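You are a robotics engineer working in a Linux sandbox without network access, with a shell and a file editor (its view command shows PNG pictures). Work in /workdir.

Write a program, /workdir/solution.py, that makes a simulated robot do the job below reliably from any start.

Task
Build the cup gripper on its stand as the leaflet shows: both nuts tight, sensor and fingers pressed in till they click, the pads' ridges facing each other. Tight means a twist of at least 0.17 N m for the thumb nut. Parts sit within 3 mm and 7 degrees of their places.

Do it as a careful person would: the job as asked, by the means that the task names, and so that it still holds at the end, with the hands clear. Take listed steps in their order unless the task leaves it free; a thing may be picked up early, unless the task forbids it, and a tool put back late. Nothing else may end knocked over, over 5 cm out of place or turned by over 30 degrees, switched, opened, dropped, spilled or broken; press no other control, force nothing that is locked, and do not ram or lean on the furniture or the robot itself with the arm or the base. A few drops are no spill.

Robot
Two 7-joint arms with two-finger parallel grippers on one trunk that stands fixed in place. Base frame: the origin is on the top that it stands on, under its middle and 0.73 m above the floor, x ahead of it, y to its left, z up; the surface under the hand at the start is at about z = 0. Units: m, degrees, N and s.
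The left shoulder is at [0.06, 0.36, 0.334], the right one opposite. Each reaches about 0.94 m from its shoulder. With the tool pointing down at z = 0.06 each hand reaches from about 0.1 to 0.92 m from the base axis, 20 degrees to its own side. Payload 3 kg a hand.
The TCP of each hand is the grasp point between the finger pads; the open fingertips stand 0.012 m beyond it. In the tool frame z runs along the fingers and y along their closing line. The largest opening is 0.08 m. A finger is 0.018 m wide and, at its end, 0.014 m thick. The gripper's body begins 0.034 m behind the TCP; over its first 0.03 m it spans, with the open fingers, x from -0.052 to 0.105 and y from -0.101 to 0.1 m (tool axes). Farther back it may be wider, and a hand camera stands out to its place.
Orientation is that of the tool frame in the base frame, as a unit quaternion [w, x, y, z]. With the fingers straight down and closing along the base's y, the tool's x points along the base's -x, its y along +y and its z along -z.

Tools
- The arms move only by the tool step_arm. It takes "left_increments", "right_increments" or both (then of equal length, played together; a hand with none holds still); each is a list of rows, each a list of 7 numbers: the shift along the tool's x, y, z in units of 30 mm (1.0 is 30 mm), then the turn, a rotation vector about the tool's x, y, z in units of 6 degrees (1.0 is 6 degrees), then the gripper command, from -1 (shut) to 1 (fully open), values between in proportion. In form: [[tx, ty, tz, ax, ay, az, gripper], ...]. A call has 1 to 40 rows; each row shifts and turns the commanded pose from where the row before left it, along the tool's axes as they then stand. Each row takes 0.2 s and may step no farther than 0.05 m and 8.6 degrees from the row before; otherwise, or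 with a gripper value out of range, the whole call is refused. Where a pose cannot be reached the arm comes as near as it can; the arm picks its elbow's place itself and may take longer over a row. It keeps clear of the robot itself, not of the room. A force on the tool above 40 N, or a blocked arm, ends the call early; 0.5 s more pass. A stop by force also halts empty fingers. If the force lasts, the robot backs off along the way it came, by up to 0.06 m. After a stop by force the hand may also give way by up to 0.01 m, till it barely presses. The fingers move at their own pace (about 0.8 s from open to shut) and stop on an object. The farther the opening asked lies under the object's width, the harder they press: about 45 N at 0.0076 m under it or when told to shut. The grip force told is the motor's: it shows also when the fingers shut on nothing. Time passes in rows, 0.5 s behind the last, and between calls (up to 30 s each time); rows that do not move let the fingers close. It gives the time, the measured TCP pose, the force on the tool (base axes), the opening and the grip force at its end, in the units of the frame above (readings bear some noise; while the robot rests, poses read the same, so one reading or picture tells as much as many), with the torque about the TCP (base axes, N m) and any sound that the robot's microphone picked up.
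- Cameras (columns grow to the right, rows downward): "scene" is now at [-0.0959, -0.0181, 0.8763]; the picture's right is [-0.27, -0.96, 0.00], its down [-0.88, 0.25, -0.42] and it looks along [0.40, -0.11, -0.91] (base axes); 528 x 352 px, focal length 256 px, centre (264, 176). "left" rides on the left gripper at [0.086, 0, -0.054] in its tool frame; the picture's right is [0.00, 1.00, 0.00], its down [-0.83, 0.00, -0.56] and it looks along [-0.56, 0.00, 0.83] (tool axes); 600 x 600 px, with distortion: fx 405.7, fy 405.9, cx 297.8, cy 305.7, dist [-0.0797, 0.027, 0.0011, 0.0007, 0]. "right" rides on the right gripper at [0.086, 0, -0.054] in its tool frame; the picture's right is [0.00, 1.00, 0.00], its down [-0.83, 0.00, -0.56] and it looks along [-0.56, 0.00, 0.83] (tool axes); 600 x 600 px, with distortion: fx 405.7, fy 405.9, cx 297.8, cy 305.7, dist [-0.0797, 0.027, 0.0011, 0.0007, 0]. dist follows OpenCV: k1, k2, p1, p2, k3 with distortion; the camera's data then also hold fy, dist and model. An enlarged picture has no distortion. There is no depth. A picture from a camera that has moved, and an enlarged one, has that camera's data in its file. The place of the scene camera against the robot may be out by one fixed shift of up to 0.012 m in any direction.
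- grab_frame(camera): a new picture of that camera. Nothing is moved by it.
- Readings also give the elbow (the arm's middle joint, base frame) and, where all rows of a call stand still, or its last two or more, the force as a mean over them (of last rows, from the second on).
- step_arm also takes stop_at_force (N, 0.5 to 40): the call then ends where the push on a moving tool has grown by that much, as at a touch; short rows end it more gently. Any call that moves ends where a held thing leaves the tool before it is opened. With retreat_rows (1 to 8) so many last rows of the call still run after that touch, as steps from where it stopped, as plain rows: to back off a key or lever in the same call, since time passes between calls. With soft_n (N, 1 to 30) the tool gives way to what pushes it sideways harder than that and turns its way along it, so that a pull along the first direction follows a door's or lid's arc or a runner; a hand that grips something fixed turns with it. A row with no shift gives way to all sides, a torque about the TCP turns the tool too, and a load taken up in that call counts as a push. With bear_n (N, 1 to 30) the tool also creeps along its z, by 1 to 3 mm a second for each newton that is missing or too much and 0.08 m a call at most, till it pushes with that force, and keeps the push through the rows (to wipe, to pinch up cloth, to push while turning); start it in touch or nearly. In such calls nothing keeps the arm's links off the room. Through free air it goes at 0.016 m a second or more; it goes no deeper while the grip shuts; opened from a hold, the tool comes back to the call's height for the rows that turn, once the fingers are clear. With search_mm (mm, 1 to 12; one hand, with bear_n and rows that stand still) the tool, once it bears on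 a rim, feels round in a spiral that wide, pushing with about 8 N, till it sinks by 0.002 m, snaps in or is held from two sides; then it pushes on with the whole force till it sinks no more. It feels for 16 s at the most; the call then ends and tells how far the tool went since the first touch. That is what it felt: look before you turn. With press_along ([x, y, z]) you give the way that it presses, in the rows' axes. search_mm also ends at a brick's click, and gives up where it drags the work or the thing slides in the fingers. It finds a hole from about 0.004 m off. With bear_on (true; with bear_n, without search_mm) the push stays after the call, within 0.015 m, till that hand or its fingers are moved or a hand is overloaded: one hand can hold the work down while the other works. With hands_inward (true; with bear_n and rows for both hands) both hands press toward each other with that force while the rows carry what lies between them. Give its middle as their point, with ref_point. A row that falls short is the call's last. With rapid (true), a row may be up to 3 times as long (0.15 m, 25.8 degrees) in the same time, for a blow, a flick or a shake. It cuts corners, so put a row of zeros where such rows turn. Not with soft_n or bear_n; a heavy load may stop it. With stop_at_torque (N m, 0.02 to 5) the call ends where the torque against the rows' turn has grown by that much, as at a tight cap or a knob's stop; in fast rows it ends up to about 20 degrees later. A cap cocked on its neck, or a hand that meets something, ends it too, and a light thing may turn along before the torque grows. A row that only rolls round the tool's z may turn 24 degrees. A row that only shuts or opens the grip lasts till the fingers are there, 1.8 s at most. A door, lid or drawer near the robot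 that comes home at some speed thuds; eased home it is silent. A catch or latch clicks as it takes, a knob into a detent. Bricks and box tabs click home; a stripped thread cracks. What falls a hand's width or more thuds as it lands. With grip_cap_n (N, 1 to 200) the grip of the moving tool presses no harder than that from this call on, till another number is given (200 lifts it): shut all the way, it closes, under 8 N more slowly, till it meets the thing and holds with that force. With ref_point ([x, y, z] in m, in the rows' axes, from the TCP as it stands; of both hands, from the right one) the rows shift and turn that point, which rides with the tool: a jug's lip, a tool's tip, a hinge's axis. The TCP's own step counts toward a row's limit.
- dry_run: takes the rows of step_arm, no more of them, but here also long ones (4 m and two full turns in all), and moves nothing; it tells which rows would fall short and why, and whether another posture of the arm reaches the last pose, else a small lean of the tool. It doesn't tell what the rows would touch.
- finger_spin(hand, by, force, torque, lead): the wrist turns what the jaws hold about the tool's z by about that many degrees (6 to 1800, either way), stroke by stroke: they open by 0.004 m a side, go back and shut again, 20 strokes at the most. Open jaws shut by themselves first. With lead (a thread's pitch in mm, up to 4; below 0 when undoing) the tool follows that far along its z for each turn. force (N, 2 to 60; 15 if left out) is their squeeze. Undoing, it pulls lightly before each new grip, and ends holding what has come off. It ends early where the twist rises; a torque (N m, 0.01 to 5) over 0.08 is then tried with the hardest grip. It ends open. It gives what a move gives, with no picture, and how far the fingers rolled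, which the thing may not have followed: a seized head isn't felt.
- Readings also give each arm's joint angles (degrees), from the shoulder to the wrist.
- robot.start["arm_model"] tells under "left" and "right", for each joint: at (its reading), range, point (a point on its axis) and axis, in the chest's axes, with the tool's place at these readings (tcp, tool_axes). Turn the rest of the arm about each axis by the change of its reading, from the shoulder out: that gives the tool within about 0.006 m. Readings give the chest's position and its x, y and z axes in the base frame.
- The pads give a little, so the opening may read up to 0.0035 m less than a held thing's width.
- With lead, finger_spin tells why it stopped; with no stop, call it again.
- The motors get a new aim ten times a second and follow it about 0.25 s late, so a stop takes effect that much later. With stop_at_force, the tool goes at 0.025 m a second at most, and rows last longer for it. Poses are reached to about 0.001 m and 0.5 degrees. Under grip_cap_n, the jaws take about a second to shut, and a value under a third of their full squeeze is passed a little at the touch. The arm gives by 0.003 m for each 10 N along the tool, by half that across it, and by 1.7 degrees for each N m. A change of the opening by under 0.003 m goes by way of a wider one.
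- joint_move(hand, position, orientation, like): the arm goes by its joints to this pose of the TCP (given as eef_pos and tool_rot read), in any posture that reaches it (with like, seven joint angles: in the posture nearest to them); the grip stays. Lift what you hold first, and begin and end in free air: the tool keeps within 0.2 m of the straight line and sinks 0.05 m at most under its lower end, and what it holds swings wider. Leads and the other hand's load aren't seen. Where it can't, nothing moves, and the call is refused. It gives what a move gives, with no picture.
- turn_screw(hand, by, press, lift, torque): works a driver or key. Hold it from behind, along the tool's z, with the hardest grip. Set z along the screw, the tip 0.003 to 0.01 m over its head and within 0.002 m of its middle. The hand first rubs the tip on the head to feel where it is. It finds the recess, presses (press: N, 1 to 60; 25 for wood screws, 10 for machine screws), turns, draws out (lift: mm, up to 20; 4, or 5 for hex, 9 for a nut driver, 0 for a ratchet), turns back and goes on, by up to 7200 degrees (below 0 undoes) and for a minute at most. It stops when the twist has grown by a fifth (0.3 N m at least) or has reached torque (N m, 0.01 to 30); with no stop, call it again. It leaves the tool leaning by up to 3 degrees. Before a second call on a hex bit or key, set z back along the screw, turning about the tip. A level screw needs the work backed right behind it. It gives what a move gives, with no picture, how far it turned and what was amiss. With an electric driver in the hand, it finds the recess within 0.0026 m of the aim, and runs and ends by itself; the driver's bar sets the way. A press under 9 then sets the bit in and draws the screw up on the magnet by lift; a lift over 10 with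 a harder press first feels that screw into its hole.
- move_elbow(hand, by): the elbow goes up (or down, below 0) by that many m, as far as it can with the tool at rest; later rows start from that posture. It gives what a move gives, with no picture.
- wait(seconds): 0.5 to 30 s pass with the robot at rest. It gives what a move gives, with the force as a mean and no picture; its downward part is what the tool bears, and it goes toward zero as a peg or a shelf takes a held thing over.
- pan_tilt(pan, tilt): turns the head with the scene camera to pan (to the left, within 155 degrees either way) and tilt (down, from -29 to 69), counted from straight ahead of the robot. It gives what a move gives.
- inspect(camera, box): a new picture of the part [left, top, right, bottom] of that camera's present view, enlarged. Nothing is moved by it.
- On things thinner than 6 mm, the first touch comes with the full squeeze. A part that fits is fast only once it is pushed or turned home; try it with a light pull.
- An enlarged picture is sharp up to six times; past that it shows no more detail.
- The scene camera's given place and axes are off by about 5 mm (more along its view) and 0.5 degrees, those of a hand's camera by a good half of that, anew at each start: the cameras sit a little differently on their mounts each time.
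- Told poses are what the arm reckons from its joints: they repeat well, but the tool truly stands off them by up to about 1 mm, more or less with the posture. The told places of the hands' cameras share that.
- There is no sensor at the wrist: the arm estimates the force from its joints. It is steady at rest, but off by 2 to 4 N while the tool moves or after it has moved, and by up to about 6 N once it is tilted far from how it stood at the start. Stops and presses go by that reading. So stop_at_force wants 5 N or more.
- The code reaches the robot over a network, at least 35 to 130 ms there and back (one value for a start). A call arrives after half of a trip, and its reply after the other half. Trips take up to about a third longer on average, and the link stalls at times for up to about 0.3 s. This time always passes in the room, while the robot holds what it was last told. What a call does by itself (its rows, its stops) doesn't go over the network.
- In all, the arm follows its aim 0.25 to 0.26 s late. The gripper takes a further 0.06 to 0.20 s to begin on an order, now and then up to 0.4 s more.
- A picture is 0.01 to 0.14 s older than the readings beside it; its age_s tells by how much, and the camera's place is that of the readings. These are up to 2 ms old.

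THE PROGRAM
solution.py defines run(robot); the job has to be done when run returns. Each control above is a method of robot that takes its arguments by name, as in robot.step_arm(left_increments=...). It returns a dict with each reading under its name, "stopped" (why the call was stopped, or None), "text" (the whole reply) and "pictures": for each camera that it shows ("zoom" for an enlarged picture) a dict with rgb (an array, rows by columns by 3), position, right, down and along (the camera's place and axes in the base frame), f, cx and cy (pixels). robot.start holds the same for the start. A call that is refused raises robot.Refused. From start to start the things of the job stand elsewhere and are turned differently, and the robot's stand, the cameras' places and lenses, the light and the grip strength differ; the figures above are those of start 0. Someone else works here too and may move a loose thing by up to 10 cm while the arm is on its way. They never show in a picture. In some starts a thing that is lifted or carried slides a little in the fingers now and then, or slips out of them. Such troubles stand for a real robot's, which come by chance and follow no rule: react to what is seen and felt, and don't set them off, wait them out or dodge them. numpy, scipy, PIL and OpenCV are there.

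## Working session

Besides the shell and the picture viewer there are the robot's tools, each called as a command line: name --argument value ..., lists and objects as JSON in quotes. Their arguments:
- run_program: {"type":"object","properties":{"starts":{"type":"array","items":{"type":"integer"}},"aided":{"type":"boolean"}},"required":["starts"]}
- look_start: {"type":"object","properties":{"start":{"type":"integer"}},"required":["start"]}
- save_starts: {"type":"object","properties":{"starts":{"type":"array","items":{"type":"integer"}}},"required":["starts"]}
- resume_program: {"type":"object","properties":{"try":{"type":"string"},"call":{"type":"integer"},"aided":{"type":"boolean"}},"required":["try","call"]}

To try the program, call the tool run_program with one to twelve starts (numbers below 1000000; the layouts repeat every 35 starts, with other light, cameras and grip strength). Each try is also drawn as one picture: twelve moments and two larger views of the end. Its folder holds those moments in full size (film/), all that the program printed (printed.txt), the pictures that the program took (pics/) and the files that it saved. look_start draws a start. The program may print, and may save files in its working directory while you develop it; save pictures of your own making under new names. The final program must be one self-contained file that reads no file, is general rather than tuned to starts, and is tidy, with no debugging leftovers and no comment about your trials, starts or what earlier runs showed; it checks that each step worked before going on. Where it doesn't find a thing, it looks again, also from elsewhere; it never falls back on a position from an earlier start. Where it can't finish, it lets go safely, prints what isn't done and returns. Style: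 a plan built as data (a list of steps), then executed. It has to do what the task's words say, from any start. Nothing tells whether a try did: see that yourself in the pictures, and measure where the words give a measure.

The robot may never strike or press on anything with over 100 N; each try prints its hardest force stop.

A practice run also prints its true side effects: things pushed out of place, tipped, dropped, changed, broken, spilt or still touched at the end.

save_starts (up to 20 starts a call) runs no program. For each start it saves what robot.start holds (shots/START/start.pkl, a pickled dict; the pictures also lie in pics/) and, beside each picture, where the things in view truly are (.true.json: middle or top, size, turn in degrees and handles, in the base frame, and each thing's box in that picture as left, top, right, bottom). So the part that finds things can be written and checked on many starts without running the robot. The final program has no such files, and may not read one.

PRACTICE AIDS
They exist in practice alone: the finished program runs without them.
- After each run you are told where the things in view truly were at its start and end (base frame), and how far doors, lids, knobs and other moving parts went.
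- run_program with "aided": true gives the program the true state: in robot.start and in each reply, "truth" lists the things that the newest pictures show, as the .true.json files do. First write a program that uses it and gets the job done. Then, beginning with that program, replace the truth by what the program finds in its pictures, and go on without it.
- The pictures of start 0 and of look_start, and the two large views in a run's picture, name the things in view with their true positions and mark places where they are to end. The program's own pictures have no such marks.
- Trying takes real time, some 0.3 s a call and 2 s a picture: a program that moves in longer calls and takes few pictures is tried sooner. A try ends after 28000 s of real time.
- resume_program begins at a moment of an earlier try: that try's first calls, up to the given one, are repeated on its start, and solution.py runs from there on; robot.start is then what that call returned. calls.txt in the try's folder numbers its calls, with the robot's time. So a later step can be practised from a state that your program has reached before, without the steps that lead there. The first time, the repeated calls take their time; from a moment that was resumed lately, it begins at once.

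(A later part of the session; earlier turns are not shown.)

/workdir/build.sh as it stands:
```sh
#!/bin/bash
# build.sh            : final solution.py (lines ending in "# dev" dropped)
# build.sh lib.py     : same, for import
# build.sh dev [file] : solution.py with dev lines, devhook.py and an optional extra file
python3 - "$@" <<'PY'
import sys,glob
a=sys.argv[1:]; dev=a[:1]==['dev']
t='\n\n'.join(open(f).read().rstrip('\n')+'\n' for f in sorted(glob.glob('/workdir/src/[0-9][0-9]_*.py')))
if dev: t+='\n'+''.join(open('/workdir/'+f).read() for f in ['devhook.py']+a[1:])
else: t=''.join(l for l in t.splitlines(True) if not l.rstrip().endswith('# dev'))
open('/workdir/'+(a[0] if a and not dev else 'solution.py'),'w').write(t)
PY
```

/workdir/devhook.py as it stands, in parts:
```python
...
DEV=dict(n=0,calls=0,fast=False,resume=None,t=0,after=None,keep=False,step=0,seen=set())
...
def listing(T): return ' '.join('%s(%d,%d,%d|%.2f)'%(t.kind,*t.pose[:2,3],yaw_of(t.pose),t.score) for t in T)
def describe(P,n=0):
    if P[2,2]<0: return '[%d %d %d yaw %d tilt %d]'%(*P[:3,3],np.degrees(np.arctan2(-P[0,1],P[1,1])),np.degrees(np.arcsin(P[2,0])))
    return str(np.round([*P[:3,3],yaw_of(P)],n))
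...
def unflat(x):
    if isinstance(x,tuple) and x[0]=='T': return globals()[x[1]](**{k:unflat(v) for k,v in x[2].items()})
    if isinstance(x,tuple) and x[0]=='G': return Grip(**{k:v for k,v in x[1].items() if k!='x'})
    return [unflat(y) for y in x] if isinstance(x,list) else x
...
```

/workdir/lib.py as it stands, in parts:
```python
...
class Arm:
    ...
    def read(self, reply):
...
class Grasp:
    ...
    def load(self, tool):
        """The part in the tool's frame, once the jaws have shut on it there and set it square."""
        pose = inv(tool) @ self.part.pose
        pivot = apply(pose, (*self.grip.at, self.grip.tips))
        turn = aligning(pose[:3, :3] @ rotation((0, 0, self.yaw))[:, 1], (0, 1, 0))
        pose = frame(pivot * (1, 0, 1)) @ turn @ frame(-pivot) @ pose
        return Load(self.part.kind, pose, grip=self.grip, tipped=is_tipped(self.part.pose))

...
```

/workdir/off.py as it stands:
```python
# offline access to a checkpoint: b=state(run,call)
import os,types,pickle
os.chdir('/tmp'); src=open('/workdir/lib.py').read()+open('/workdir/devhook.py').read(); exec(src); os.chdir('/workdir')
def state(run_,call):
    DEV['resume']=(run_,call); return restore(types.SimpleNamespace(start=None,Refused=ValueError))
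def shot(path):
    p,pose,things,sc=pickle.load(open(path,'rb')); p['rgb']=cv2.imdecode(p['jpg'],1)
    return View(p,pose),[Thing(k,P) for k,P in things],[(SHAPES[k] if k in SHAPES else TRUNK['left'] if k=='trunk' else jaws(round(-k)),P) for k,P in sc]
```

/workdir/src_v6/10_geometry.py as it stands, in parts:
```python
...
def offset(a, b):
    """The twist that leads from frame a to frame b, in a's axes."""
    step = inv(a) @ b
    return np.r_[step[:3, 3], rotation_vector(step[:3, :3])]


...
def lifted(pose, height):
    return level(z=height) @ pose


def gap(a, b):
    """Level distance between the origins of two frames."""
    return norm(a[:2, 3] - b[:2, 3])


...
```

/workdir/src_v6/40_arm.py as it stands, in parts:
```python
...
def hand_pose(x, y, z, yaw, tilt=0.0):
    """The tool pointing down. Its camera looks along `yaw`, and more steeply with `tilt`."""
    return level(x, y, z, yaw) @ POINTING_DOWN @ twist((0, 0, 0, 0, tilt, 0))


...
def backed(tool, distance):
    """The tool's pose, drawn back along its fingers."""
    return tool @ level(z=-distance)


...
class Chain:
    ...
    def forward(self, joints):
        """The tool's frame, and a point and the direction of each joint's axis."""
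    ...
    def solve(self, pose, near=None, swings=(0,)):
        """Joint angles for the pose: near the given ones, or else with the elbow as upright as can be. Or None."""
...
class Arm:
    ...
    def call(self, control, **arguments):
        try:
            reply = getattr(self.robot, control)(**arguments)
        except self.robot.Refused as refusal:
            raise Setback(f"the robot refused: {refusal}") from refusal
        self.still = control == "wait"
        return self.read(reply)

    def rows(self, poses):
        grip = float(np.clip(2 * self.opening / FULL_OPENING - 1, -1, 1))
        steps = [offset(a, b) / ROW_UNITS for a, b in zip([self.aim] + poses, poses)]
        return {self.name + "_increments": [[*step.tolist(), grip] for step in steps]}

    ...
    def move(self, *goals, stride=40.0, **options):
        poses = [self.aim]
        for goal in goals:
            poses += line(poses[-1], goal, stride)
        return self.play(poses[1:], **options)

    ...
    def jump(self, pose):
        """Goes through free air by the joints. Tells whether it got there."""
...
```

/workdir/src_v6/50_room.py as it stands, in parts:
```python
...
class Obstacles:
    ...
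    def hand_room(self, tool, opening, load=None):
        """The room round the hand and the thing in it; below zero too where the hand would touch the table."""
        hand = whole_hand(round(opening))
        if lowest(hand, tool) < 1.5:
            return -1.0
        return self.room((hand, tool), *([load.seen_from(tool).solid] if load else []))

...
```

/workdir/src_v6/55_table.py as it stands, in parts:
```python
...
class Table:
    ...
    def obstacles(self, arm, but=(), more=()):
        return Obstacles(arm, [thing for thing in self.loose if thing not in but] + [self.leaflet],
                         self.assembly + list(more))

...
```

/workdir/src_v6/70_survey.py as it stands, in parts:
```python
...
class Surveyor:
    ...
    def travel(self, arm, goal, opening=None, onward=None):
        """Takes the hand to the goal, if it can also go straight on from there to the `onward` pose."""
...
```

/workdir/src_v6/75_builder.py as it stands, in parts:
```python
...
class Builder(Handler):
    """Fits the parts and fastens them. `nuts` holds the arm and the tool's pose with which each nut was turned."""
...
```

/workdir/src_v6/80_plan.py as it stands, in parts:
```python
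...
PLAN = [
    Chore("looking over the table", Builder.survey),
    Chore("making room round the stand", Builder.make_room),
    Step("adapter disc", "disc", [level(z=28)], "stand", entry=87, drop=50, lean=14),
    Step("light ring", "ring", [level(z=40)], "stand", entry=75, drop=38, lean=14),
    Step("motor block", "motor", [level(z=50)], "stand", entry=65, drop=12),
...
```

```bash
cd /workdir && export OMP_NUM_THREADS=1 && ./build.sh lib.py && ls runs/029_start52 | grep -v '^o[0-9]' | head -70 | tr '\n' ' '; head -c 1500 runs/029_start52/calls.txt; cat > /tmp/a.py <<'E'
exec(open('/workdir/off.py').read())
import glob,re
for r in ['029_start52','029_start57','029_start68','029_start55']:
    print(r)
    for c in sorted(int(re.findall(r'state(\d+)',f)[0]) for f in glob.glob('/workdir/runs/%s/state*.pkl'%r)):
        S=pickle.load(open('/workdir/runs/%s/state%d.pkl'%(r,c),'rb'))
        print(c,S['active'],*[np.round(a['joints']).astype(int) for a in S['arms']])
    if r=='029_start52': print(S['model']['arm_model']['left']['range'])
E
python3 /tmp/a.py | head -130
```

```text
calls.txt film film.png log.txt pics printed.txt solution.py state103.pkl state1052.pkl state1080.pkl state1085.pkl state1114.pkl state1119.pkl state1147.pkl state1152.pkl state1180.pkl state1186.pkl state1217.pkl state131.pkl state164.pkl state195.pkl state200.pkl state228.pkl state233.pkl state262.pkl state267.pkl state295.pkl state300.pkl state327.pkl state332.pkl state360.pkl state388.pkl state393.pkl state401.pkl state414.pkl state448.pkl state490.pkl state530.pkl state570.pkl state602.pkl state607.pkl state640.pkl state645.pkl state674.pkl state679.pkl state707.pkl state735.pkl state763.pkl state768.pkl state809.pkl state892.pkl state916.pkl state947.pkl truth.txt 1 0.8 s step_arm
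2 1.5 s step_arm
3 4.7 s joint_move
4 7.4 s joint_move
5 8.7 s pan_tilt
6 9.8 s wait
7 9.8 s grab_frame
8 10.4 s inspect
9 10.7 s inspect
10 11.3 s inspect
11 11.5 s dry_run
12 20.1 s step_arm
13 26.4 s step_arm
14 27.5 s wait
15 27.5 s inspect
16 28.0 s dry_run
17 31.8 s step_arm
18 32.8 s wait
19 32.9 s inspect
20 33.2 s dry_run
21 37.1 s step_arm
22 38.2 s wait
23 38.2 s inspect
24 38.6 s dry_run
25 40.1 s step_arm
26 41.2 s wait
27 41.2 s inspect
28 41.6 s dry_run
29 45.3 s step_arm
30 46.4 s wait
31 46.4 s inspect
32 46.8 s dry_run
33 49.8 s step_arm
34 50.8 s wait
35 50.9 s inspect
36 52.2 s inspect
37 53.0 s inspect
38 54.5 s inspect
39 55.4 s dry_run
40 56.6 s step_arm
41 57.6 s wait
42 57.7 s inspect
43 58.9 s inspect
44 60.2 s dry_run
45 62.6 s step_arm
46 63.6 s wait
47 63.7 s inspect
48 64.8 s inspect
49 66.5 s dry_run
50 67.8 s step_arm
51 68.9 s wait
52 68.9 s inspect
53 69.8 s inspect
54 71.3 s inspect
55 72.3 s inspect
56 73.9 s dry_run
57 76.8 s step_arm
58 76.9 s dry_run
59 85.5 s step_arm
60 93.3 s step_arm
61 94.4 s wait
62 94.5 s inspect
63 94.9 s dry_run
64 103.5 s step_arm
65 106.3 s step_arm
66 107.3 s wait
67 107.4 s inspect
68 107.7 s dry_run
69 112.3 s step_arm
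70 113.3 s wait
71 113.4 s inspect
72 113.7 s dry_run
73 115.2 s step_arm
74 116.3 s wait
75 116.3 s inspect
76 116.7 s dry_run
77 120.2 s step_arm
78 121.3 s wait
79 121.3 s inspect
80 121.7 s dry_run
81 126.2 s step_arm
82 127.3 s wait
83 127.4 s inspect
84 128.6 s inspect
029_start52
103 right [-11 -34 -42 135 -23  73  20] [-21 -24  10 131  -3 106 -13]
131 right [-11 -34 -42 135 -23  73  20] [  24   27   23  123  -22   33 -112]
164 left [ 98  20 -58 151  47  25  72] [-40 -26 -18 136  -8  68   7]
195 right [ 10 -49 -55 134 -38  82  33] [ -14    9   45  154   -6   31 -158]
200 right [ 10 -49 -55 134 -38  82  33] [ -15   -4   49  152   10   43 -170]
228 right [ 10 -49 -55 134 -38  82  33] [ 21   4  13 162  -4  14   8]
233 right [ 10 -49 -55 134 -38  82  33] [ 22 -10  14 162   5  27   1]
262 right [ 10 -49 -55 134 -38  82  33] [ 23   5  11 162  -3  14  52]
267 right [ 10 -49 -55 134 -38  82  33] [ 24 -10  12 162   5  27  46]
295 right [ 10 -49 -55 134 -38  82  33] [  5   2  29 162  -3  16 -53]
300 right [ 10 -49 -55 134 -38  82  33] [  6 -14  32 162  14  30 -66]
327 right [ 10 -49 -55 134 -38  82  33] [ 10  -2  26 162   2  20 -57]
332 right [ 10 -49 -55 134 -38  82  33] [ 14 -16  23 162  11  33 -63]
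360 right [ 10 -49 -55 134 -38  82  33] [  34    4   31  160   25   21 -132]
388 right [ 10 -49 -55 134 -38  82  33] [  1   2  39 156  -6  23 -45]
393 right [ 10 -49 -55 134 -38  82  33] [  2 -12  41 155  13  35 -58]
401 left [161 -78 -84 117 -65  78 -38] [-59 -24  -1 136   0  68   0]
414 left [161 -78 -94 122 -48  63 110] [-59 -24  -1 136   0  68   0]
448 right [ 32 -77 -58 130 -58 105  50] [ 18  42  43 118 -18  78  25]
490 left [ 157  -61 -101  146  -81   61   78] [-51 -24  -8 136  -3  68   2]
530 left [ 161  -68 -101  136  -69   71   69] [-51 -24  -8 136  -3  68   2]
570 left [ 156  -63 -100  146  -82   62 -102] [-51 -24  -8 136  -3  68   2]
602 right [ 15 -55 -57 133 -43  86  37] [ -2  -7  33 167  11  19 -69]
607 right [ 15 -55 -57 133 -43  86  37] [  1 -22  31 166  20  35 -76]
640 right [ 15 -55 -57 133 -43  86  37] [ 12   3  31 154  -6  23 -40]
645 right [ 15 -55 -57 133 -43  86  37] [ 14  -9  31 154   8  34 -50]
674 right [ 15 -55 -57 133 -43  86  37] [  8  -8  19 169  10  18 -72]
679 right [ 15 -55 -57 133 -43  86  37] [  9 -23  18 168  14  34 -75]
707 right [ 15 -55 -57 133 -43  86  37] [ 29  28  17 119 -14  34  25]
735 right [ 15 -55 -57 133 -43  86  37] [ 47  19  10 138  -9  23  86]
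763 right [ 15 -55 -57 133 -43  86  37] [  9  -3  27 163   5  19 -59]
768 right [ 15 -55 -57 133 -43  86  37] [ 10 -17  27 162  15  34 -66]
809 right [ 15 -55 -57 133 -43  86  37] [ 15  -5  24 160   4  24 -56]
892 right [ 15 -55 -57 133 -43  86  37] [ 26 -15  13 159   6  36 -57]
916 right [ 15 -55 -57 133 -43  86  37] [ -3 -24  -5 131  -7 106  -7]
947 left [ 65  27  -4 114   3  41 -29] [-29 -28 -27 136 -13  69  11]
1052 right [-11 -34 -42 136 -23  72  20] [ 30 -15   8 159   4  36 -56]
1080 right [-11 -34 -42 136 -23  72  20] [ 28  -7   7 163   4  24 -59]
1085 right [-11 -34 -42 136 -23  72  20] [ 31 -19   4 161   4  37 -59]
1114 right [-11 -34 -42 136 -23  72  20] [ 30  -4  11 157   1  27 -50]
1119 right [-11 -34 -42 136 -23  72  20] [ 31 -15  10 155   4  40 -52]
1147 right [-11 -34 -42 136 -23  72  20] [ 29 -13  -1 167   0  26 -62]
1152 right [-11 -34 -42 136 -23  72  20] [ 29 -25  -1 165   0  40 -62]
1180 right [-11 -34 -42 136 -23  72  20] [ 33  -8   8 157   3  30 -52]
1186 right [-11 -34 -42 136 -23  72  20] [ 33 -17   8 155   4  42 -52]
1217 left [ 36  26  25 117  -9  30 -24] [-31 -27 -25 136 -12  68  10]
[[-164.0, 164.0], [-99.0, 99.0], [-164.0, 164.0], [6.0, 174.0], [-164.0, 164.0], [-33.0, 179.0], [-209.0, 119.0]]
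029_start57
103 right [-35 -26 -22 136 -10  69   9] [-14 -24   4 131  -5 106 -11]
140 left [  60  -13   13  153    5   40 -158] [-46 -25 -13 136  -6  68   5]
172 left [ 37  12   8 150  -4  18 -88] [-46 -25 -13 136  -6  68   5]
177 left [ 36   0  10 151   1  29 -91] [-46 -25 -13 136  -6  68   5]
208 right [-28 -27 -28 136 -13  70  12] [ 14  -1  30 167 -44  32 -25]
236 right [-28 -27 -28 136 -13  70  12] [ 26  25  29 127 -28  44 -14]
241 right [-28 -27 -28 136 -13  70  12] [ 24  19  33 125 -21  52 -19]
269 right [-28 -27 -28 136 -13  70  12] [ 11  27  40 134 -33  30 -73]
274 right [-28 -27 -28 136 -13  70  12] [  2  17  50 135 -21  36 -82]
306 right [-28 -27 -28 136 -13  70  12] [ 21  21  30 135 -21  28 -22]
311 right [-28 -27 -28 136 -13  70  12] [ 17  11  36 136 -10  36 -29]
338 right [-28 -27 -28 136 -13  70  12] [ 21  18  31 135 -18  30 -24]
343 right [-28 -27 -28 136 -13  70  12] [ 17   9  36 135  -8  38 -30]
371 right [-28 -27 -28 136 -13  70  12] [ 40  11  10 144  -4  26 -38]
376 right [-28 -27 -28 136 -13  70  12] [ 39   1  11 143   0  36 -40]
407 left [ 12   2  29 156  -3  23 -48] [-23 -29 -33 136 -16  70  14]
412 left [ 14 -10  28 155   8  35 -56] [-23 -29 -33 136 -16  70  14]
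440 left [ 21  15  29 140 -14  28 -28] [-23 -29 -33 136 -16  70  14]
445 left [ 18   4  34 140  -3  36 -36] [-23 -29 -33 136 -16  70  14]
474 left [-13  34  12 111  22  64  33] [-23 -29 -33 136 -16  70  14]
502 left [ 15  12  -3 147   2  21  91] [-23 -29 -33 136 -16  70  14]
534 right [-22 -30 -33 136 -16  70  14] [ 35  25  23 124 -16  34 -22]
539 right [-22 -30 -33 136 -16  70  14] [ 32  17  26 123 -10  41 -25]
569 left [ 46   6   0 150  -1  24 -44] [-30 -27 -27 136 -12  69  10]
574 left [ 45  -4   1 150   0  35 -44] [-30 -27 -27 136 -12  69  10]
645 left [  1  27   2  91 -10  61 -92] [-33 -27 -24 136 -11  69   9]
695 right [-26 -28 -30 136 -15  70  12] [ -6 -24  -3 131  -6 106  -9]
723 right [-26 -28 -30 136 -15  70  12] [ 25  12  26 138 -11  31 -30]
813 right [-26 -28 -30 136 -15  70  12] [ 24   3  29 138  -3  39 -36]
846 right [-26 -28 -30 136 -15  70  12] [  46   49   31   89  -30   63 -182]
874 right [-26 -28 -30 136 -15  70  12] [ 47  15   8 133  -4  32 -32]
976 right [-26 -28 -30 136 -15  70  12] [ 48   3   4 138   0  39 -37]
1004 right [-26 -28 -30 136 -15  70  12] [ 53  28   8 110 -21  77 -18]
1009 right [-26 -28 -30 136 -15  70  12] [ 54  28   9 100 -20  86 -19]
1045 right [-26 -28 -30 136 -15  70  12] [58 58  6 64 12 88 30]
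1095 right [-27 -28 -29 136 -14  70  12] [ 49   8  19 128  -4  45 -32]
1123 right [-27 -28 -29 136 -14  70  12] [ 22 -22 -12 160  -7  41 -92]
1152 right [-27 -28 -29 136 -14  70  12] [ 48  17   8 128  -4  36 -29]
1158 right [-27 -28 -29 136 -14  70  12] [ 48  10   9 126  -3  45 -30]
1295 left [ 35  45  25  74 -19  66 100] [-29 -27 -27 136 -13  69  11]
1428 right [-81 -26  19 136   8  68  -7] [  9  38  62 107 -39  60 -68]
1456 right [-81 -26  19 136   8  68  -7] [  57   70   20   63 -106   71  -54]
1459 right [-81 -26  19 136   8  68  -7] [  60   64   21   72 -104   75  -51]
1461 right [-81 -26  19 136   8  68  -7] [  45   16   16  136 -137   63   -1]
1515 left [   7  -21    5  161    3   40 -104] [ -7 -34 -44 134 -24  73  21]
1543 left [ -2  28 -15 142  75  82  10] [ -7 -34 -44 134 -24  73  21]
1572 left [ 24   7  26 143  -6  31 -36] [ -7 -34 -44 134 -24  73  21]
1577 left [ 24  -3  26 142   1  41 -41] [ -7 -34 -44 134 -24  73  21]
1605 left [ 27   4  23 143  -2  34 -38] [ -7 -34 -44 134 -24  73  21]
1611 left [ 27  -4  23 141   3  43 -42] [ -7 -34 -44 134 -24  73  21]
1641 right [-34 -27 -22 136 -11  69  10] [  68   -4  -17  168   22   23 -142]
1699 left [ 23  -7  19 156   6  32 -53] [-23 -29 -32 136 -16  70  14]
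029_start68
103 right [-45 -25 -14 137  -6  68   5] [ -8 -24  -2 132  -6 106  -9]
131 right [-45 -25 -14 137  -6  68   5] [ 19  28  20 122 -18  32 -22]
159 right [-45 -25 -14 137  -6  68   5] [ 41  31  18 117 -17  34  25]
164 right [-45 -25 -14 137  -6  68   5] [ 39  24  21 118 -13  41  22]
194 left [-28 -33 -14 169 -10  43 -97] [-26 -28 -29 136 -14  70  12]
222 left [ 14   5  19 162  -8  14  -4] [-26 -28 -29 136 -14  70  12]
227 left [ 16 -10  21 162   7  28 -14] [-26 -28 -29 136 -14  70  12]
258 right [-40 -26 -18 136  -8  69   7] [ 25  32  32 127   7  12 -61]
263 right [-40 -26 -18 136  -8  69   7] [ 15  22  40 131  11  18 -64]
291 right [-40 -26 -18 136  -8  69   7] [ 47  28  12 118 -10  35 -24]
296 right [-40 -26 -18 136  -8  69   7] [ 46  21  14 118  -8  42 -26]
327 left [  9  -2  26 162   4  19 -58] [-18 -31 -36 136 -19  71  16]
332 left [ 13 -16  24 162  13  33 -64] [-18 -31 -36 136 -19  71  16]
360 left [ 14   2  26 156  -4  22 -45] [-18 -31 -36 136 -19  71  16]
365 left [ 16 -10  26 156   7  34 -53] [-18 -31 -36 136 -19  71  16]
393 left [ 12  -6  18 167   6  19 -66] [-18 -31 -36 136 -19  71  16]
398 left [ 15 -20  16 166  10  34 -68] [-18 -31 -36 136 -19  71  16]
427 left [ 18   4  24 154  -3  22 -45] [-18 -31 -36 136 -19  71  16]
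432 left [ 20  -8  25 153   7  34 -52] [-18 -31 -36 136 -19  71  16]
460 left [ 27  39  18 103 -18  40 -92] [-18 -31 -36 136 -19  71  16]
488 left [ 22  -8   2 169   3  18 -68] [-18 -31 -36 136 -19  71  16]
493 left [ 22 -22   2 168   2  34 -68] [-18 -31 -36 136 -19  71  16]
521 left [ 30  -2   5 162   1  20 -56] [-18 -31 -36 136 -19  71  16]
526 left [ 33 -15   2 162   1  34 -56] [-18 -31 -36 136 -19  71  16]
553 left [ 32  -4   6 160   1  24 -54] [-18 -31 -36 136 -19  71  16]
636 left [ 23 -16  15 159   7  36 -58] [-18 -31 -36 136 -19  71  16]
664 left [ 17  -8  16 164   5  24 -61] [-18 -31 -36 136 -19  71  16]
766 left [ 25 -15  14 159   6  36 -57] [-18 -31 -36 136 -19  71  16]
```

```bash
cd /workdir && grep -v '  #' runs/029_start57/log.txt | grep -v ' dry ' | awk '($1>=800 && $1<=1010)' | cut -c1-260 | head -60; cat runs/029_start57/printed.txt | head -40; awk '$2>=870 && $2<=900' runs/029_start57/calls.txt
```

```text
 801   took shut [ 0.11 -0.01  0.01 -0.   -0.    0.  ] w 22.0 bias [ 0.02  0.04  0.05 -0.37 -0.18  0.  ] 0.93
 803   fitting [-20.   0. 109.  75.] 0.0 3
 806    EXTRA step_arm {'heard': 'thud'}
 806    stop right stopped in row 9 (right hand): the held thing left the tool; the commanded pose is now the measured one [ 226.9  -187.57    7.52   -0.21    0.    119.33]
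 806 SETBACK the right hand was stopped on its way
 822   located nut(513,-269,-107|0.33) [0.01 0.08 1.   2.41] 3 [ 492.58 -197.62    0.    492.58 -197.62  135.  ] 37
 851   located nut(513,-269,176|0.33) [-0.05  0.1   0.99  2.92] 3 [ 580.15 -118.46    0.    557.54 -238.27  135.  ] 54
 873   located nut(574,-105,-103|0.08) [ 0.01  0.68 -0.73 72.08] 2 [ 635.58  -33.15    0.    509.9  -179.77  135.  ] 33
 888    stop left stopped in row 32 (left hand): the force on the tool passed its limit at 41 N (the readings are from after the [  72.47 -300.4   -33.31    3.22    4.96  -65.54]
 888 == checkpoint nut call 645
 939 == checkpoint nut call 695
 939 grasp right nut(513,-269,0|0.48) [513 -269 17 yaw 29 tilt 0] 0 36.0 55
 954   close 0.81 [-0.22 -0.19  0.17  0.    0.   -0.  ] 0.93
 956   took shut [-0.22 -0.15  0.01  0.   -0.    0.  ] w 21.7 bias [-0.08 -0.07  0.11  0.17 -0.29  0.  ] 0.9
 959   fitting [-20.   0. 109. -30.] 0.0 3
 963   load [-0.05 -0.01 -0.04  0.02 -0.56 -0.  ] 0.92
 967   load [-0.06  0.03  0.05  0.01 -0.12  0.  ] 0.91
 967   aim stand [359.93  49.92  -0.29  90.13] base [0.22 0.12 0.01]
 968    miss [-0.1  -0.23 -0.52]
 970   entered [-0.1  -0.53  4.98] [-1.6 -3.5 10.8]
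 971   lowered [-0.   -0.53  4.98] [-2.2 -4.2 13.3]
 972 == checkpoint lowered call 723
adapter disc: the disc did not come up
thumb nuts: the right hand was stopped on its way
fingers: the finger is no longer where it was
fingers: the finger is not as it seemed
fingers: no way to take the part was found
fingers: the right hand was stopped on its way
fingers: the left hand was stopped on its way
The cup gripper is built.
638 872.2 s step_arm
639 873.3 s wait
640 873.5 s inspect
641 873.6 s inspect
642 875.3 s dry_run
643 881.7 s step_arm
644 881.9 s dry_run
645 888.7 s step_arm
646 888.9 s dry_run
647 893.1 s step_arm
648 894.2 s wait
649 894.3 s inspect
650 895.1 s inspect
651 895.4 s inspect
652 896.5 s inspect
653 896.9 s dry_run
654 898.2 s step_arm
655 899.3 s wait
656 899.4 s inspect
```

```bash
cd /workdir && grep -v '  #' runs/029_start57/log.txt | grep -v ' dry ' | awk '($1>=1400 && $1<=2300)' | cut -c1-240 | awk '{k=$0; sub(/^ *[0-9]+/,"",k); if(k!=p) print; p=k}' | head -120
```

```text
1407   close 0.61 [-0.1   0.01 -0.15 -0.    0.    0.  ] 0.89
1409   took shut [-0.12  0.04  0.    0.    0.   -0.  ] w 12.9 bias [-0.11 -0.03  0.1  -0.01  0.27  0.  ] 0.9
1412   fitting [  0.   0. 100. -30.] 0.0 36
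1416   load [ 0.05 -0.05 -0.08 -0.08  0.1  -0.06] 0.87
1420   load [ 0.05 -0.05 -0.05 -0.08 -0.06 -0.06] 0.83
1420   aim stand [359.78  50.07  -0.03  90.11] base [-0.09 -0.01 -0.09]
1422    miss [-0.07 -0.35 -0.63]
1423   entered [ 0.13 -0.35  3.27] [0.3 0.1 2. ]
1424    EXTRA step_arm {'heard': 'snap'}
1424   lowered [ 0.23 -0.25  0.37] [ 0.5 -0.5  2.1]
1426 == checkpoint lowered call 1004
1431   seat [ 0.12  0.1  -0.03 -0.02  0.    0.  ] 0.66 stand [-0.15  0.15  0.01  0.16  0.01  0.03]
1431 == checkpoint finger call 1009
1431 grasp right finger(353,-99,107|0.58) [353 -99 60 yaw 107 tilt 0] 0 36.0 59
1442   close 0.82 [ 0.08  0.06 -0.03  0.    0.   -0.25] 0.8
1444   took shut [ 0.16 -0.01 -0.    0.    0.   -0.19] w 21.5 bias [-0.07  0.   -0.09 -0.    0.22 -0.02] 0.74
1448   fitting [50.  0. 95. -0.] 0.0 0
1452   load [ -8.47   0.01  -5.17   0.05 -27.8   -0.05] 0.61
1452   load [  4.35   0.01  -4.62   0.03 -11.95  -0.04] 0.65
1452   put finger(290,240,30|0.60) [ 0. -0.  1.  0.] [281 235 41 yaw 30 tilt 40]
1457   load [ 1.64 -0.01 -2.57  0.06  6.26 -0.  ] 0.74
1457   put finger(290,240,30|0.60) [ 0. -0.  1.  0.] [281 235 38 yaw 30 tilt 33]
1460   load [ 0.01 -0.02 -0.    0.04  0.07  0.01] 0.72
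1469 == checkpoint finger call 1045
1469 grasp right finger(290,240,30|0.60) [290 240 47 yaw 30 tilt 0] 0 36.0 54
1472 SETBACK the finger is no longer where it was
1526   located finger(232,206,-102|0.29) [ 0.99 -0.12  0.1  10.17] 3 [290. 240.   0. 290. 240. 135.] 3
1577   located finger(242,212,-141|0.37) [ 0.32 -0.47  0.82 11.85] 3 [255.83 221.22   0.   210.16 179.38 135.  ] 3
1577 == checkpoint finger call 1095
1577 grasp right finger(396,-220,119|0.45) [396 -220 59 yaw 119 tilt 0] 0 36.0 62
1586 grasp right finger(393,-216,108|0.49) [393 -216 60 yaw 108 tilt 0] 0 36.0 62
1589 SETBACK the finger is not as it seemed
1618   located finger(393,-217,108|0.65) [-0.01  0.    1.   11.84] 3 [ 394.14 -216.9     0.    394.14 -216.9   135.  ] 13
1618 == checkpoint finger call 1123
1618 grasp right finger(393,-217,108|2.00) [393 -216 59 yaw 108 tilt 0] 0 36.0 62
1632   close 0.36 [ 0.31  0.05 -0.31 -0.    0.   -0.2 ] 0.85
1634   took shut [-0.03  0.01 -0.01 -0.01  0.    1.31] w 21.5 bias [ 0.29 -0.08 -0.21 -0.11 -0.17 -0.01] 0.77
1638   fitting [50.  0. 95. -0.] 0.0 0
1642   load [-0.15  0.02 -0.05 -0.04 -0.65 -0.01] 0.77
1646   load [-0.33  0.   -0.05 -0.05 -0.16  0.07] 0.8
1646   aim stand [360.2   49.84  -0.24  90.16] base [ 0.47  0.27 -0.04]
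1647    miss [ 0.77  0.02 -0.23]
1650   entered [ 0.47  0.32 10.67] [ 0.4  0.9 -0.5]
1652   lowered [-0.03  0.52  1.07] [-0.1  0.6  2. ]
1653 == checkpoint lowered call 1152
1655    EXTRA step_arm {'heard': 'snap'}
1655    bore 10 [ 0.28  0.21 -0.44] [-1.5  0.4  9.3] 
1660   seat [-0.27 -0.86  0.07  0.08 -0.09 -0.2 ] 0.66 stand [ 0.27 -0.16 -0.03  0.01  0.01 -0.  ]
1660 == checkpoint finger call 1158
1748   located finger(276,233,-62|0.28) [-0.44  0.35  0.82  0.75] 3 [254.31 226.76   0.   257.9  134.65 135.  ] 3
1776   located finger(550,-119,-134|0.37) [-0.09 -0.25 -0.96 79.5 ] 3 [ 580.85  -82.5     0.    513.6  -183.22  135.  ] 25
1822   located finger(553,-138,1|0.13) [-0.  0.  1.  0.] 3 [ 623.3  -183.16    0.    532.52 -198.34  135.  ] 15
1863   located finger(551,-137,-176|0.15) [-0.  0.  1.  0.] 3 [ 582.07 -172.97    0.    514.46 -246.47  135.  ] 14
1863 == checkpoint finger call 1295
1954   located finger(547,-123,-114|0.28) [-0.12 -0.24 -0.96 81.37] 3 [ 572.48 -132.85    0.    534.06   -8.15  135.  ] 25
1995   located finger(558,-128,-88|0.14) [0. 0. 1. 0.] 3 [ 635.53 -212.8     0.    515.65 -153.77  135.  ] 14
2033   located finger(562,-195,14|0.28) [ 0.62 -0.25 -0.74 89.86] 3 [ 575.52 -183.46    0.    535.16 -202.27  135.  ] 14
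2070   located finger(224,203,-54|0.44) [ 0.98 -0.19 -0.02  8.08] 3 [275.32 232.35   0.   283.94 208.62 135.  ] 3
2070 == checkpoint finger call 1428
2070 grasp right finger(224,203,-54|2.00) [267 227 16 yaw -150 tilt -21] 0 36.0 111
2084   close 0.7 [ 0.07  0.24 -0.63 -0.01 -0.42 -2.23] 0.59
2087   took shut [ 1.46 -0.01 -0.37  0.07 -1.44  0.19] w 21.1 bias [ 0.08  0.04 -0.    0.03 -0.07  0.02] 0.88
2091   load [-0.2   0.    0.13  0.01 -0.03 -0.03] 0.88
2091   put finger(560,300,179|0.60) [-0.  0.  1.  0.] [549 299 48 yaw 179 tilt 71]
2091   put finger(560,330,179|0.60) [-0.  0.  1.  0.] [549 329 48 yaw 179 tilt 71]
2102   load [-0.03  0.02  0.03 -0.02  0.04 -0.02] 0.9
2110 == checkpoint finger call 1456
2110 grasp left finger(560,330,179|0.60) [560 330 48 yaw 89 tilt 0] 0 22.0 74
2110 SETBACK no way to take the part was found
2119 == checkpoint finger call 1459
2119 grasp left finger(560,330,179|0.60) [560 330 48 yaw 89 tilt 0] 0 22.0 74
2123    EXTRA step_arm {'the right forearm leant on something, up to 8 N': '', 'heard': 'pop'}
2123    stop right stopped in row 11 (right hand): the force on the tool passed its limit at 46 N (the readings are from after th [-343.76  -27.27 -121.54   50.17  -17.34  -55.29]
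2123 SETBACK the right hand was stopped on its way
2123 == checkpoint finger call 1461
2123 grasp left finger(560,330,179|0.60) [560 330 48 yaw 89 tilt 0] 0 22.0 74
2156   close 0.73 [ 0.06 -0.2  -0.5  -0.    0.   -0.04] 0.89
2159   took shut [-0.02  0.08  0.01  0.    0.    0.4 ] w 7.5 bias [-0.14  0.27 -0.02  0.3   0.13 -0.11] 0.85
2162   fitting [-50.   0.  95. 180.] 0.0 0
2168    EXTRA step_arm {'heard': 'thud, thud'}
2168    stop left stopped in row 26 (left hand): the held thing left the tool; the commanded pose is now the measured one [133.67  -2.93 -56.83  -0.2   -0.6  -97.06]
2168 SETBACK the left hand was stopped on its way
2184   located finger(651,409,113|0.03) [-0. -0.  1.  0.] 3 [536.75 178.34   0.   536.75 178.34 135.  ] 11
2212   located finger(347,215,93|0.70) [-0.01  1.   -0.07 16.53] 3 [374.79 208.17   0.   405.44 257.68 135.  ] 6
2212 == checkpoint finger call 1515
2212 grasp left finger(347,215,93|2.00) [396 218 16 yaw -176 tilt -21] 0 22.0 79
2228   close 0.9 [-0.1   0.17  0.39  0.05 -0.03 -0.03] 0.88
2231   took shut [-0.02  0.53 -1.28  0.51  0.07  0.22] w 7.5 bias [-0.01  0.03  0.13  0.    0.01 -0.02] 0.91
2234   load [ 0.23 -0.02 -0.09 -0.05 -0.03 -0.05] 0.87
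2234   put finger(440,240,3|0.60) [ 0. -0.  1.  0.] [439 243 49 yaw 92 tilt 71]
2244   load [ 0.07 -0.01 -0.03 -0.06  0.04 -0.04] 0.89
2253 == checkpoint finger call 1543
2253 grasp left finger(440,240,3|0.60) [440 240 48 yaw -176 tilt 0] 0 36.0 59
2274   close 0.55 [-0.14  0.1  -0.18 -0.    0.   -0.02] 0.85
2276   took shut [-0.05  0.12  0.    0.   -0.    0.32] w 21.5 bias [-0.25  0.12  0.08  0.18  0.36 -0.02] 0.76
2279   fitting [-50.   0.  95.   0.] 0.0 0
2284   load [-0.01 -0.03 -0.1   0.03 -0.64 -0.  ] 0.8
2288   load [ 0.15 -0.03 -0.08 -0.03 -0.07  0.01] 0.81
2288   aim stand [359.89  49.71  -0.24  89.88] base [0.26 0.19 0.01]
2289    miss [-0.05 -0.49 -0.36]
2291   entered [ 0.15 -0.59 10.54] [-1.  -0.9  0.2]
2293    EXTRA step_arm {'heard': 'snap'}
2293   lowered [-0.05 -0.39  0.64] [-0.9  0.   1.1]
2294 == checkpoint lowered call 1572
2299   seat [-0.46  0.12  0.01 -0.01 -0.14 -0.36] 0.86 stand [-0.18 -0.37  0.04 -0.03  0.01  0.05]
2299 == checkpoint pad call 1577
2299 grasp left pad(244,-126,53|0.78) [244 -126 23 yaw -126 tilt 0] 0 45.0 54
```

```bash
cd /workdir && grep -E '^ *(87[0-9]|88[0-9]) ' runs/029_start57/log.txt | cut -c1-400 | head -20; awk '$1>=780 && $1<=960' runs/029_start57/truth.txt | head -20; cat > /tmp/a.py <<'E'
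exec(open('/workdir/off.py').read())
b=state('029_start57',645)
arm=b.arms[0]
print(describe(arm.pose),arm.joints,arm.text[:900])
t=b.table
print('leaflet',t.leaflet.pose)
ob=t.obstacles(arm)
print(ob.hand_room(arm.pose,80))
pts=arm.chain.forward(arm.joints)[1]; print(pts)
for i in range(6): print(i,ob.tree.query(np.linspace(pts[i],pts[i+1],8))[0].min())
print(listing(t.loose))
E
python3 /tmp/a.py; ls runs/029_start57/film | head -20
```

```text
 872    # err right 732 [0.72 0.27 0.26] [1.2 1.4 0.6]
 873   located nut(574,-105,-103|0.08) [ 0.01  0.68 -0.73 72.08] 2 [ 635.58  -33.15    0.    509.9  -179.77  135.  ] 33
 873    # o165_locate_nut
 873    # o166_locate_nut
 881    # err right 732 [-1.3   0.53  0.2 ] [1.8 0.3 1. ]
 888    stop left stopped in row 32 (left hand): the force on the tool passed its limit at 41 N (the readings are from after the [  72.47 -300.4   -33.31    3.22    4.96  -65.54]
 888 == checkpoint nut call 645
 802 thumb nut [ 519. -308.   14.] 21.0 0
 803 thumb nut [ 519. -308.   84.] 21.0 0
 806 thumb nut [ 514. -270.    8.] 59.0 0
 957 thumb nut [ 513. -270.   14.] 59.0 0
 959 thumb nut [ 514. -270.   84.] 59.0 0
[750 354 267 yaw -99 tilt 7] [  1.   27.3   1.5  90.6  -9.6  60.7 -92.5] time: 888.7
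left_eef_pos: [0.7507, 0.3545, 0.2675]
left_tool_rot: [-0.039, 0.761, 0.646, 0.056]
left_contact_force: [-6.7, -0.7, 2.7]
left_ft_torque: [0.24, -0.62, 0.22]
left_width: 0.0798
left_gripper_force: 0.0
left_joint angles: [1.0, 27.3, 1.5, 90.6, -9.6, 60.7, -92.5]
left_elbow: [0.278, 0.354, 0.577]
right_eef_pos: [0.2687, -0.7233, 0.3801]
right_tool_rot: [0.0, 0.5, 0.866, 0.001]
right_contact_force: [1.1, 0.4, 1.1]
right_ft_torque: [0.04, 0.03, -0.15]
right_width: 0.0797
right_gripper_force: 0.1
right_joint angles: [-33.0, -26.9, -23.9, 136.4, -11.2, 68.9, 9.5]
right_elbow: [-0.0219, -0.347, 0.6498]
left joints allow a turn about the tool's z of: [120.0, -240.0]
chest position: [-0.0002, 0.0001, 0.3341]
chest axes: [[1.0, -0.0002, 0.0001], [0.0002, 1.0, 0.0], [-0.0001, 0.0, 1.0]]
head pan, tilt: [0.0, 65.0]
stops so far: 1, the hardest at 41 N
stopped in row 32 (left hand): the f
leaflet [[  1.     0.     0.08 637.66]
 [  0.08  -0.    -1.   -21.84]
 [ -0.     1.    -0.    -0.01]
 [  0.     0.     0.     1.  ]]
12.0
[[ 59.8  360.1  334.1 ]
 [ 59.8  360.1  334.1 ]
 [204.78 357.63 614.93]
 [277.98 354.13 577.13]
 [655.59 337.36 470.44]
 [655.59 337.36 470.44]
 [746.73 340.75 366.17]]
0 77.2960858365393
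1 9.938972781922978
2 202.988934009092
3 209.19314689718803
4 256.80534851735905
5 223.02265367285207
notebook(659,519,101|0.47) sensor(212,-294,0|0.83) holder(374,-158,108|0.44) finger(354,-99,108|0.59) pad(244,-126,52|0.62) pad(270,0,135|0.59) finger(392,-216,111|0.46)
00_0s.png
01_51s.png
02_139s.png
03_224s.png
04_349s.png
05_668s.png
06_828s.png
07_1136s.png
08_1398s.png
09_1728s.png
10_2363s.png
11_2516s.png
```

View /workdir/runs/029_start57/film/06_828s.png

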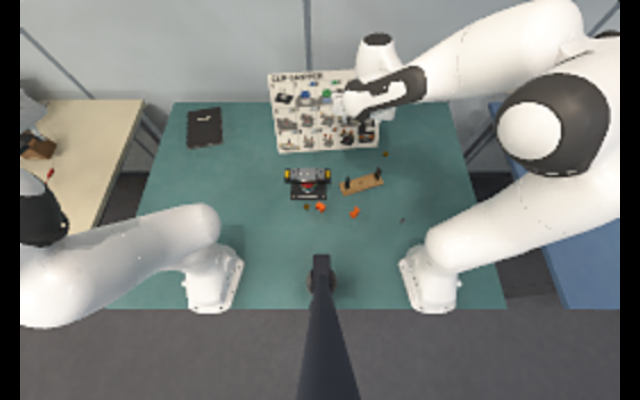

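```bash
cd /workdir && cat mont.py; ls shots | tr '\n' ' '; ls shots/3 shots/3/pics; python3 mont.py /tmp/m.png 4 400 0.8 $(for s in 1 3 5 8 12 15 18 21 24 27 30 33; do ls shots/$s/pics/*scene.png; done) runs/029_start*/film/01*.png
```

```text
import sys,cv2,numpy as np,glob
# mont.py out cols size gamma files...
out,cols,size,gam=sys.argv[1],int(sys.argv[2]),int(sys.argv[3]),float(sys.argv[4])
ims=[]
for f in sys.argv[5:]:
    im=cv2.imread(f); k=size/max(im.shape[:2]); im=cv2.resize(im,None,fx=k,fy=k,interpolation=cv2.INTER_AREA if k<1 else cv2.INTER_CUBIC)
    im=(255*(im/255.)**gam).astype(np.uint8)
    cv2.putText(im,f.split('/')[-1][:-4],(3,14),0,0.5,(0,255,255),1); ims.append(im)
H=max(i.shape[0] for i in ims); W=max(i.shape[1] for i in ims)
ims=[cv2.copyMakeBorder(i,0,H-i.shape[0],0,W-i.shape[1],0) for i in ims]
while len(ims)%cols: ims.append(np.zeros_like(ims[0]))
cv2.imwrite(out,np.vstack([np.hstack(ims[i:i+cols]) for i in range(0,len(ims),cols)]))
0 1 10 11 12 13 14 15 16 17 18 19 2 20 21 22 23 24 25 26 27 28 29 3 30 31 32 33 34 4 5 6 7 8 9 shots/3:
pics
start.pkl

shots/3/pics:
000_left.json
000_left.png
000_left.true.json
000_right.json
000_right.png
000_right.true.json
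000_scene.json
000_scene.png
000_scene.true.json
```

View /tmp/m.png

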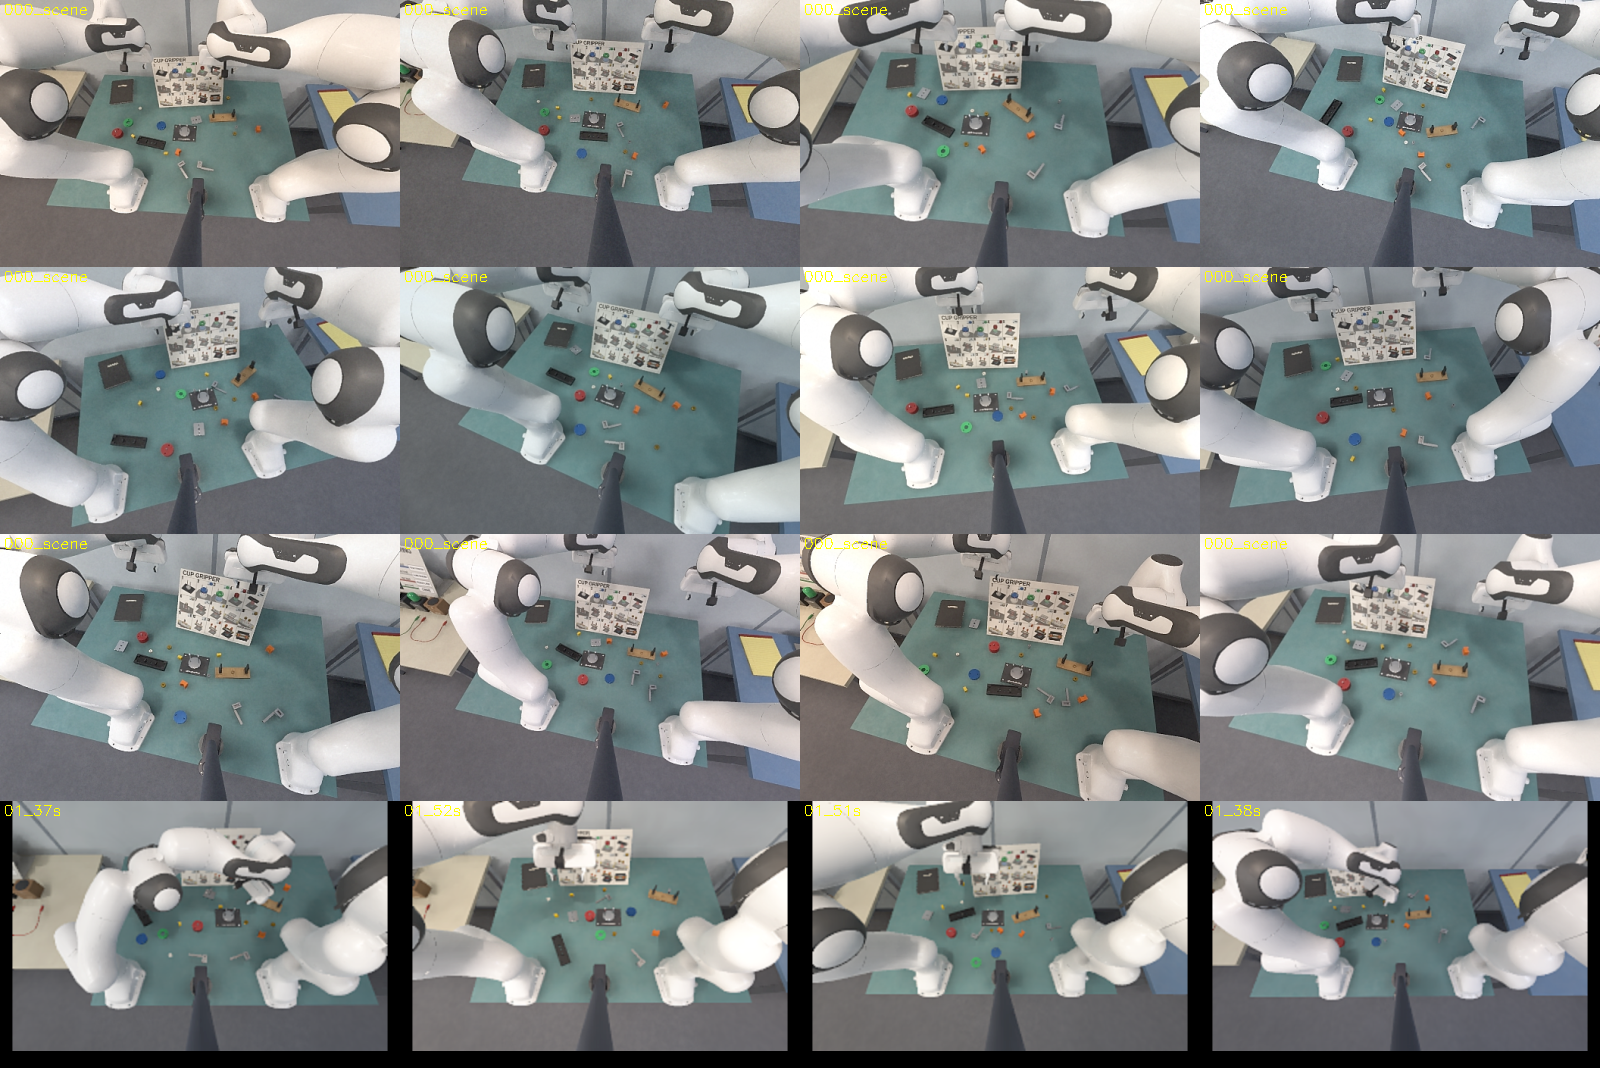

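```bash
cd /workdir && cat > x_elbow.py <<'E'
def real_run(robot):
    b=Builder(robot,[s for s in PLAN if isinstance(s,Step)])
    S=pickle.load(open('/workdir/runs/029_start52/state103.pkl','rb'))
    vars(b.table).update({k:unflat(v) for k,v in S['table'].items()})
    for arm in b.arms: arm.move(lifted(arm.aim, max(0, arm.parking[2, 3] - arm.aim[2, 3])))
    for arm in b.arms*2:
        if gap(arm.pose, arm.parking) > 20: arm.jump(arm.parking)
    def rep(tag,arm):
        j=arm.chain.solve(arm.pose)
        print(tag,round(DEV['t'],1),describe(arm.pose),arm.joints.astype(int),'elbow',np.round(1000*np.array(arm.reply[arm.name+'_elbow'])),'upright',None if j is None else (j.astype(int),np.round(arm.chain.forward(j)[1][3])),'miss',offset(arm.aim,arm.pose),flush=True)
    def elbow(arm,by=0.3):
        try: r=arm.call('move_elbow',hand=arm.name,by=by); print('   ',r['stopped'],[l for l in r['text'].split('\n') if not l.startswith(('left','right','chest','head','time','stops'))][:3])
        except Setback as e: print(e)
        rep('  elbow',arm)
    L,R=b.arms
    def go(arm,p):
        try: b.travel(arm,p)
        except Setback as e: print(e)
        rep('go',arm)
    go(L,hand_pose(360,-150,260,-60,0)); elbow(L); elbow(L)
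    go(L,backed(hand_pose(138,-224,19,-159,-21),130)); elbow(L); elbow(L)
    go(L,hand_pose(226,-21,160,-39,0)); elbow(L)
    go(L,hand_pose(360,-150,260,-60,0)); elbow(L)
    go(L,L.parking); elbow(L)
    go(R,hand_pose(360,-150,260,60,0)); elbow(R)
    go(R,hand_pose(140,-220,160,20,45)); elbow(R)
    go(R,hand_pose(300,200,200,60,0)); elbow(R)
    R.move(lifted(R.aim,20)); rep('lift',R)
    print(R.jump(R.aim)); rep('jump',R)
    go(R,R.parking); elbow(R)
    print(robot.dry_run(**R.rows([lifted(R.aim,20)]))['text'])
E
./build.sh dev x_elbow.py
```

```text
(no output)
```

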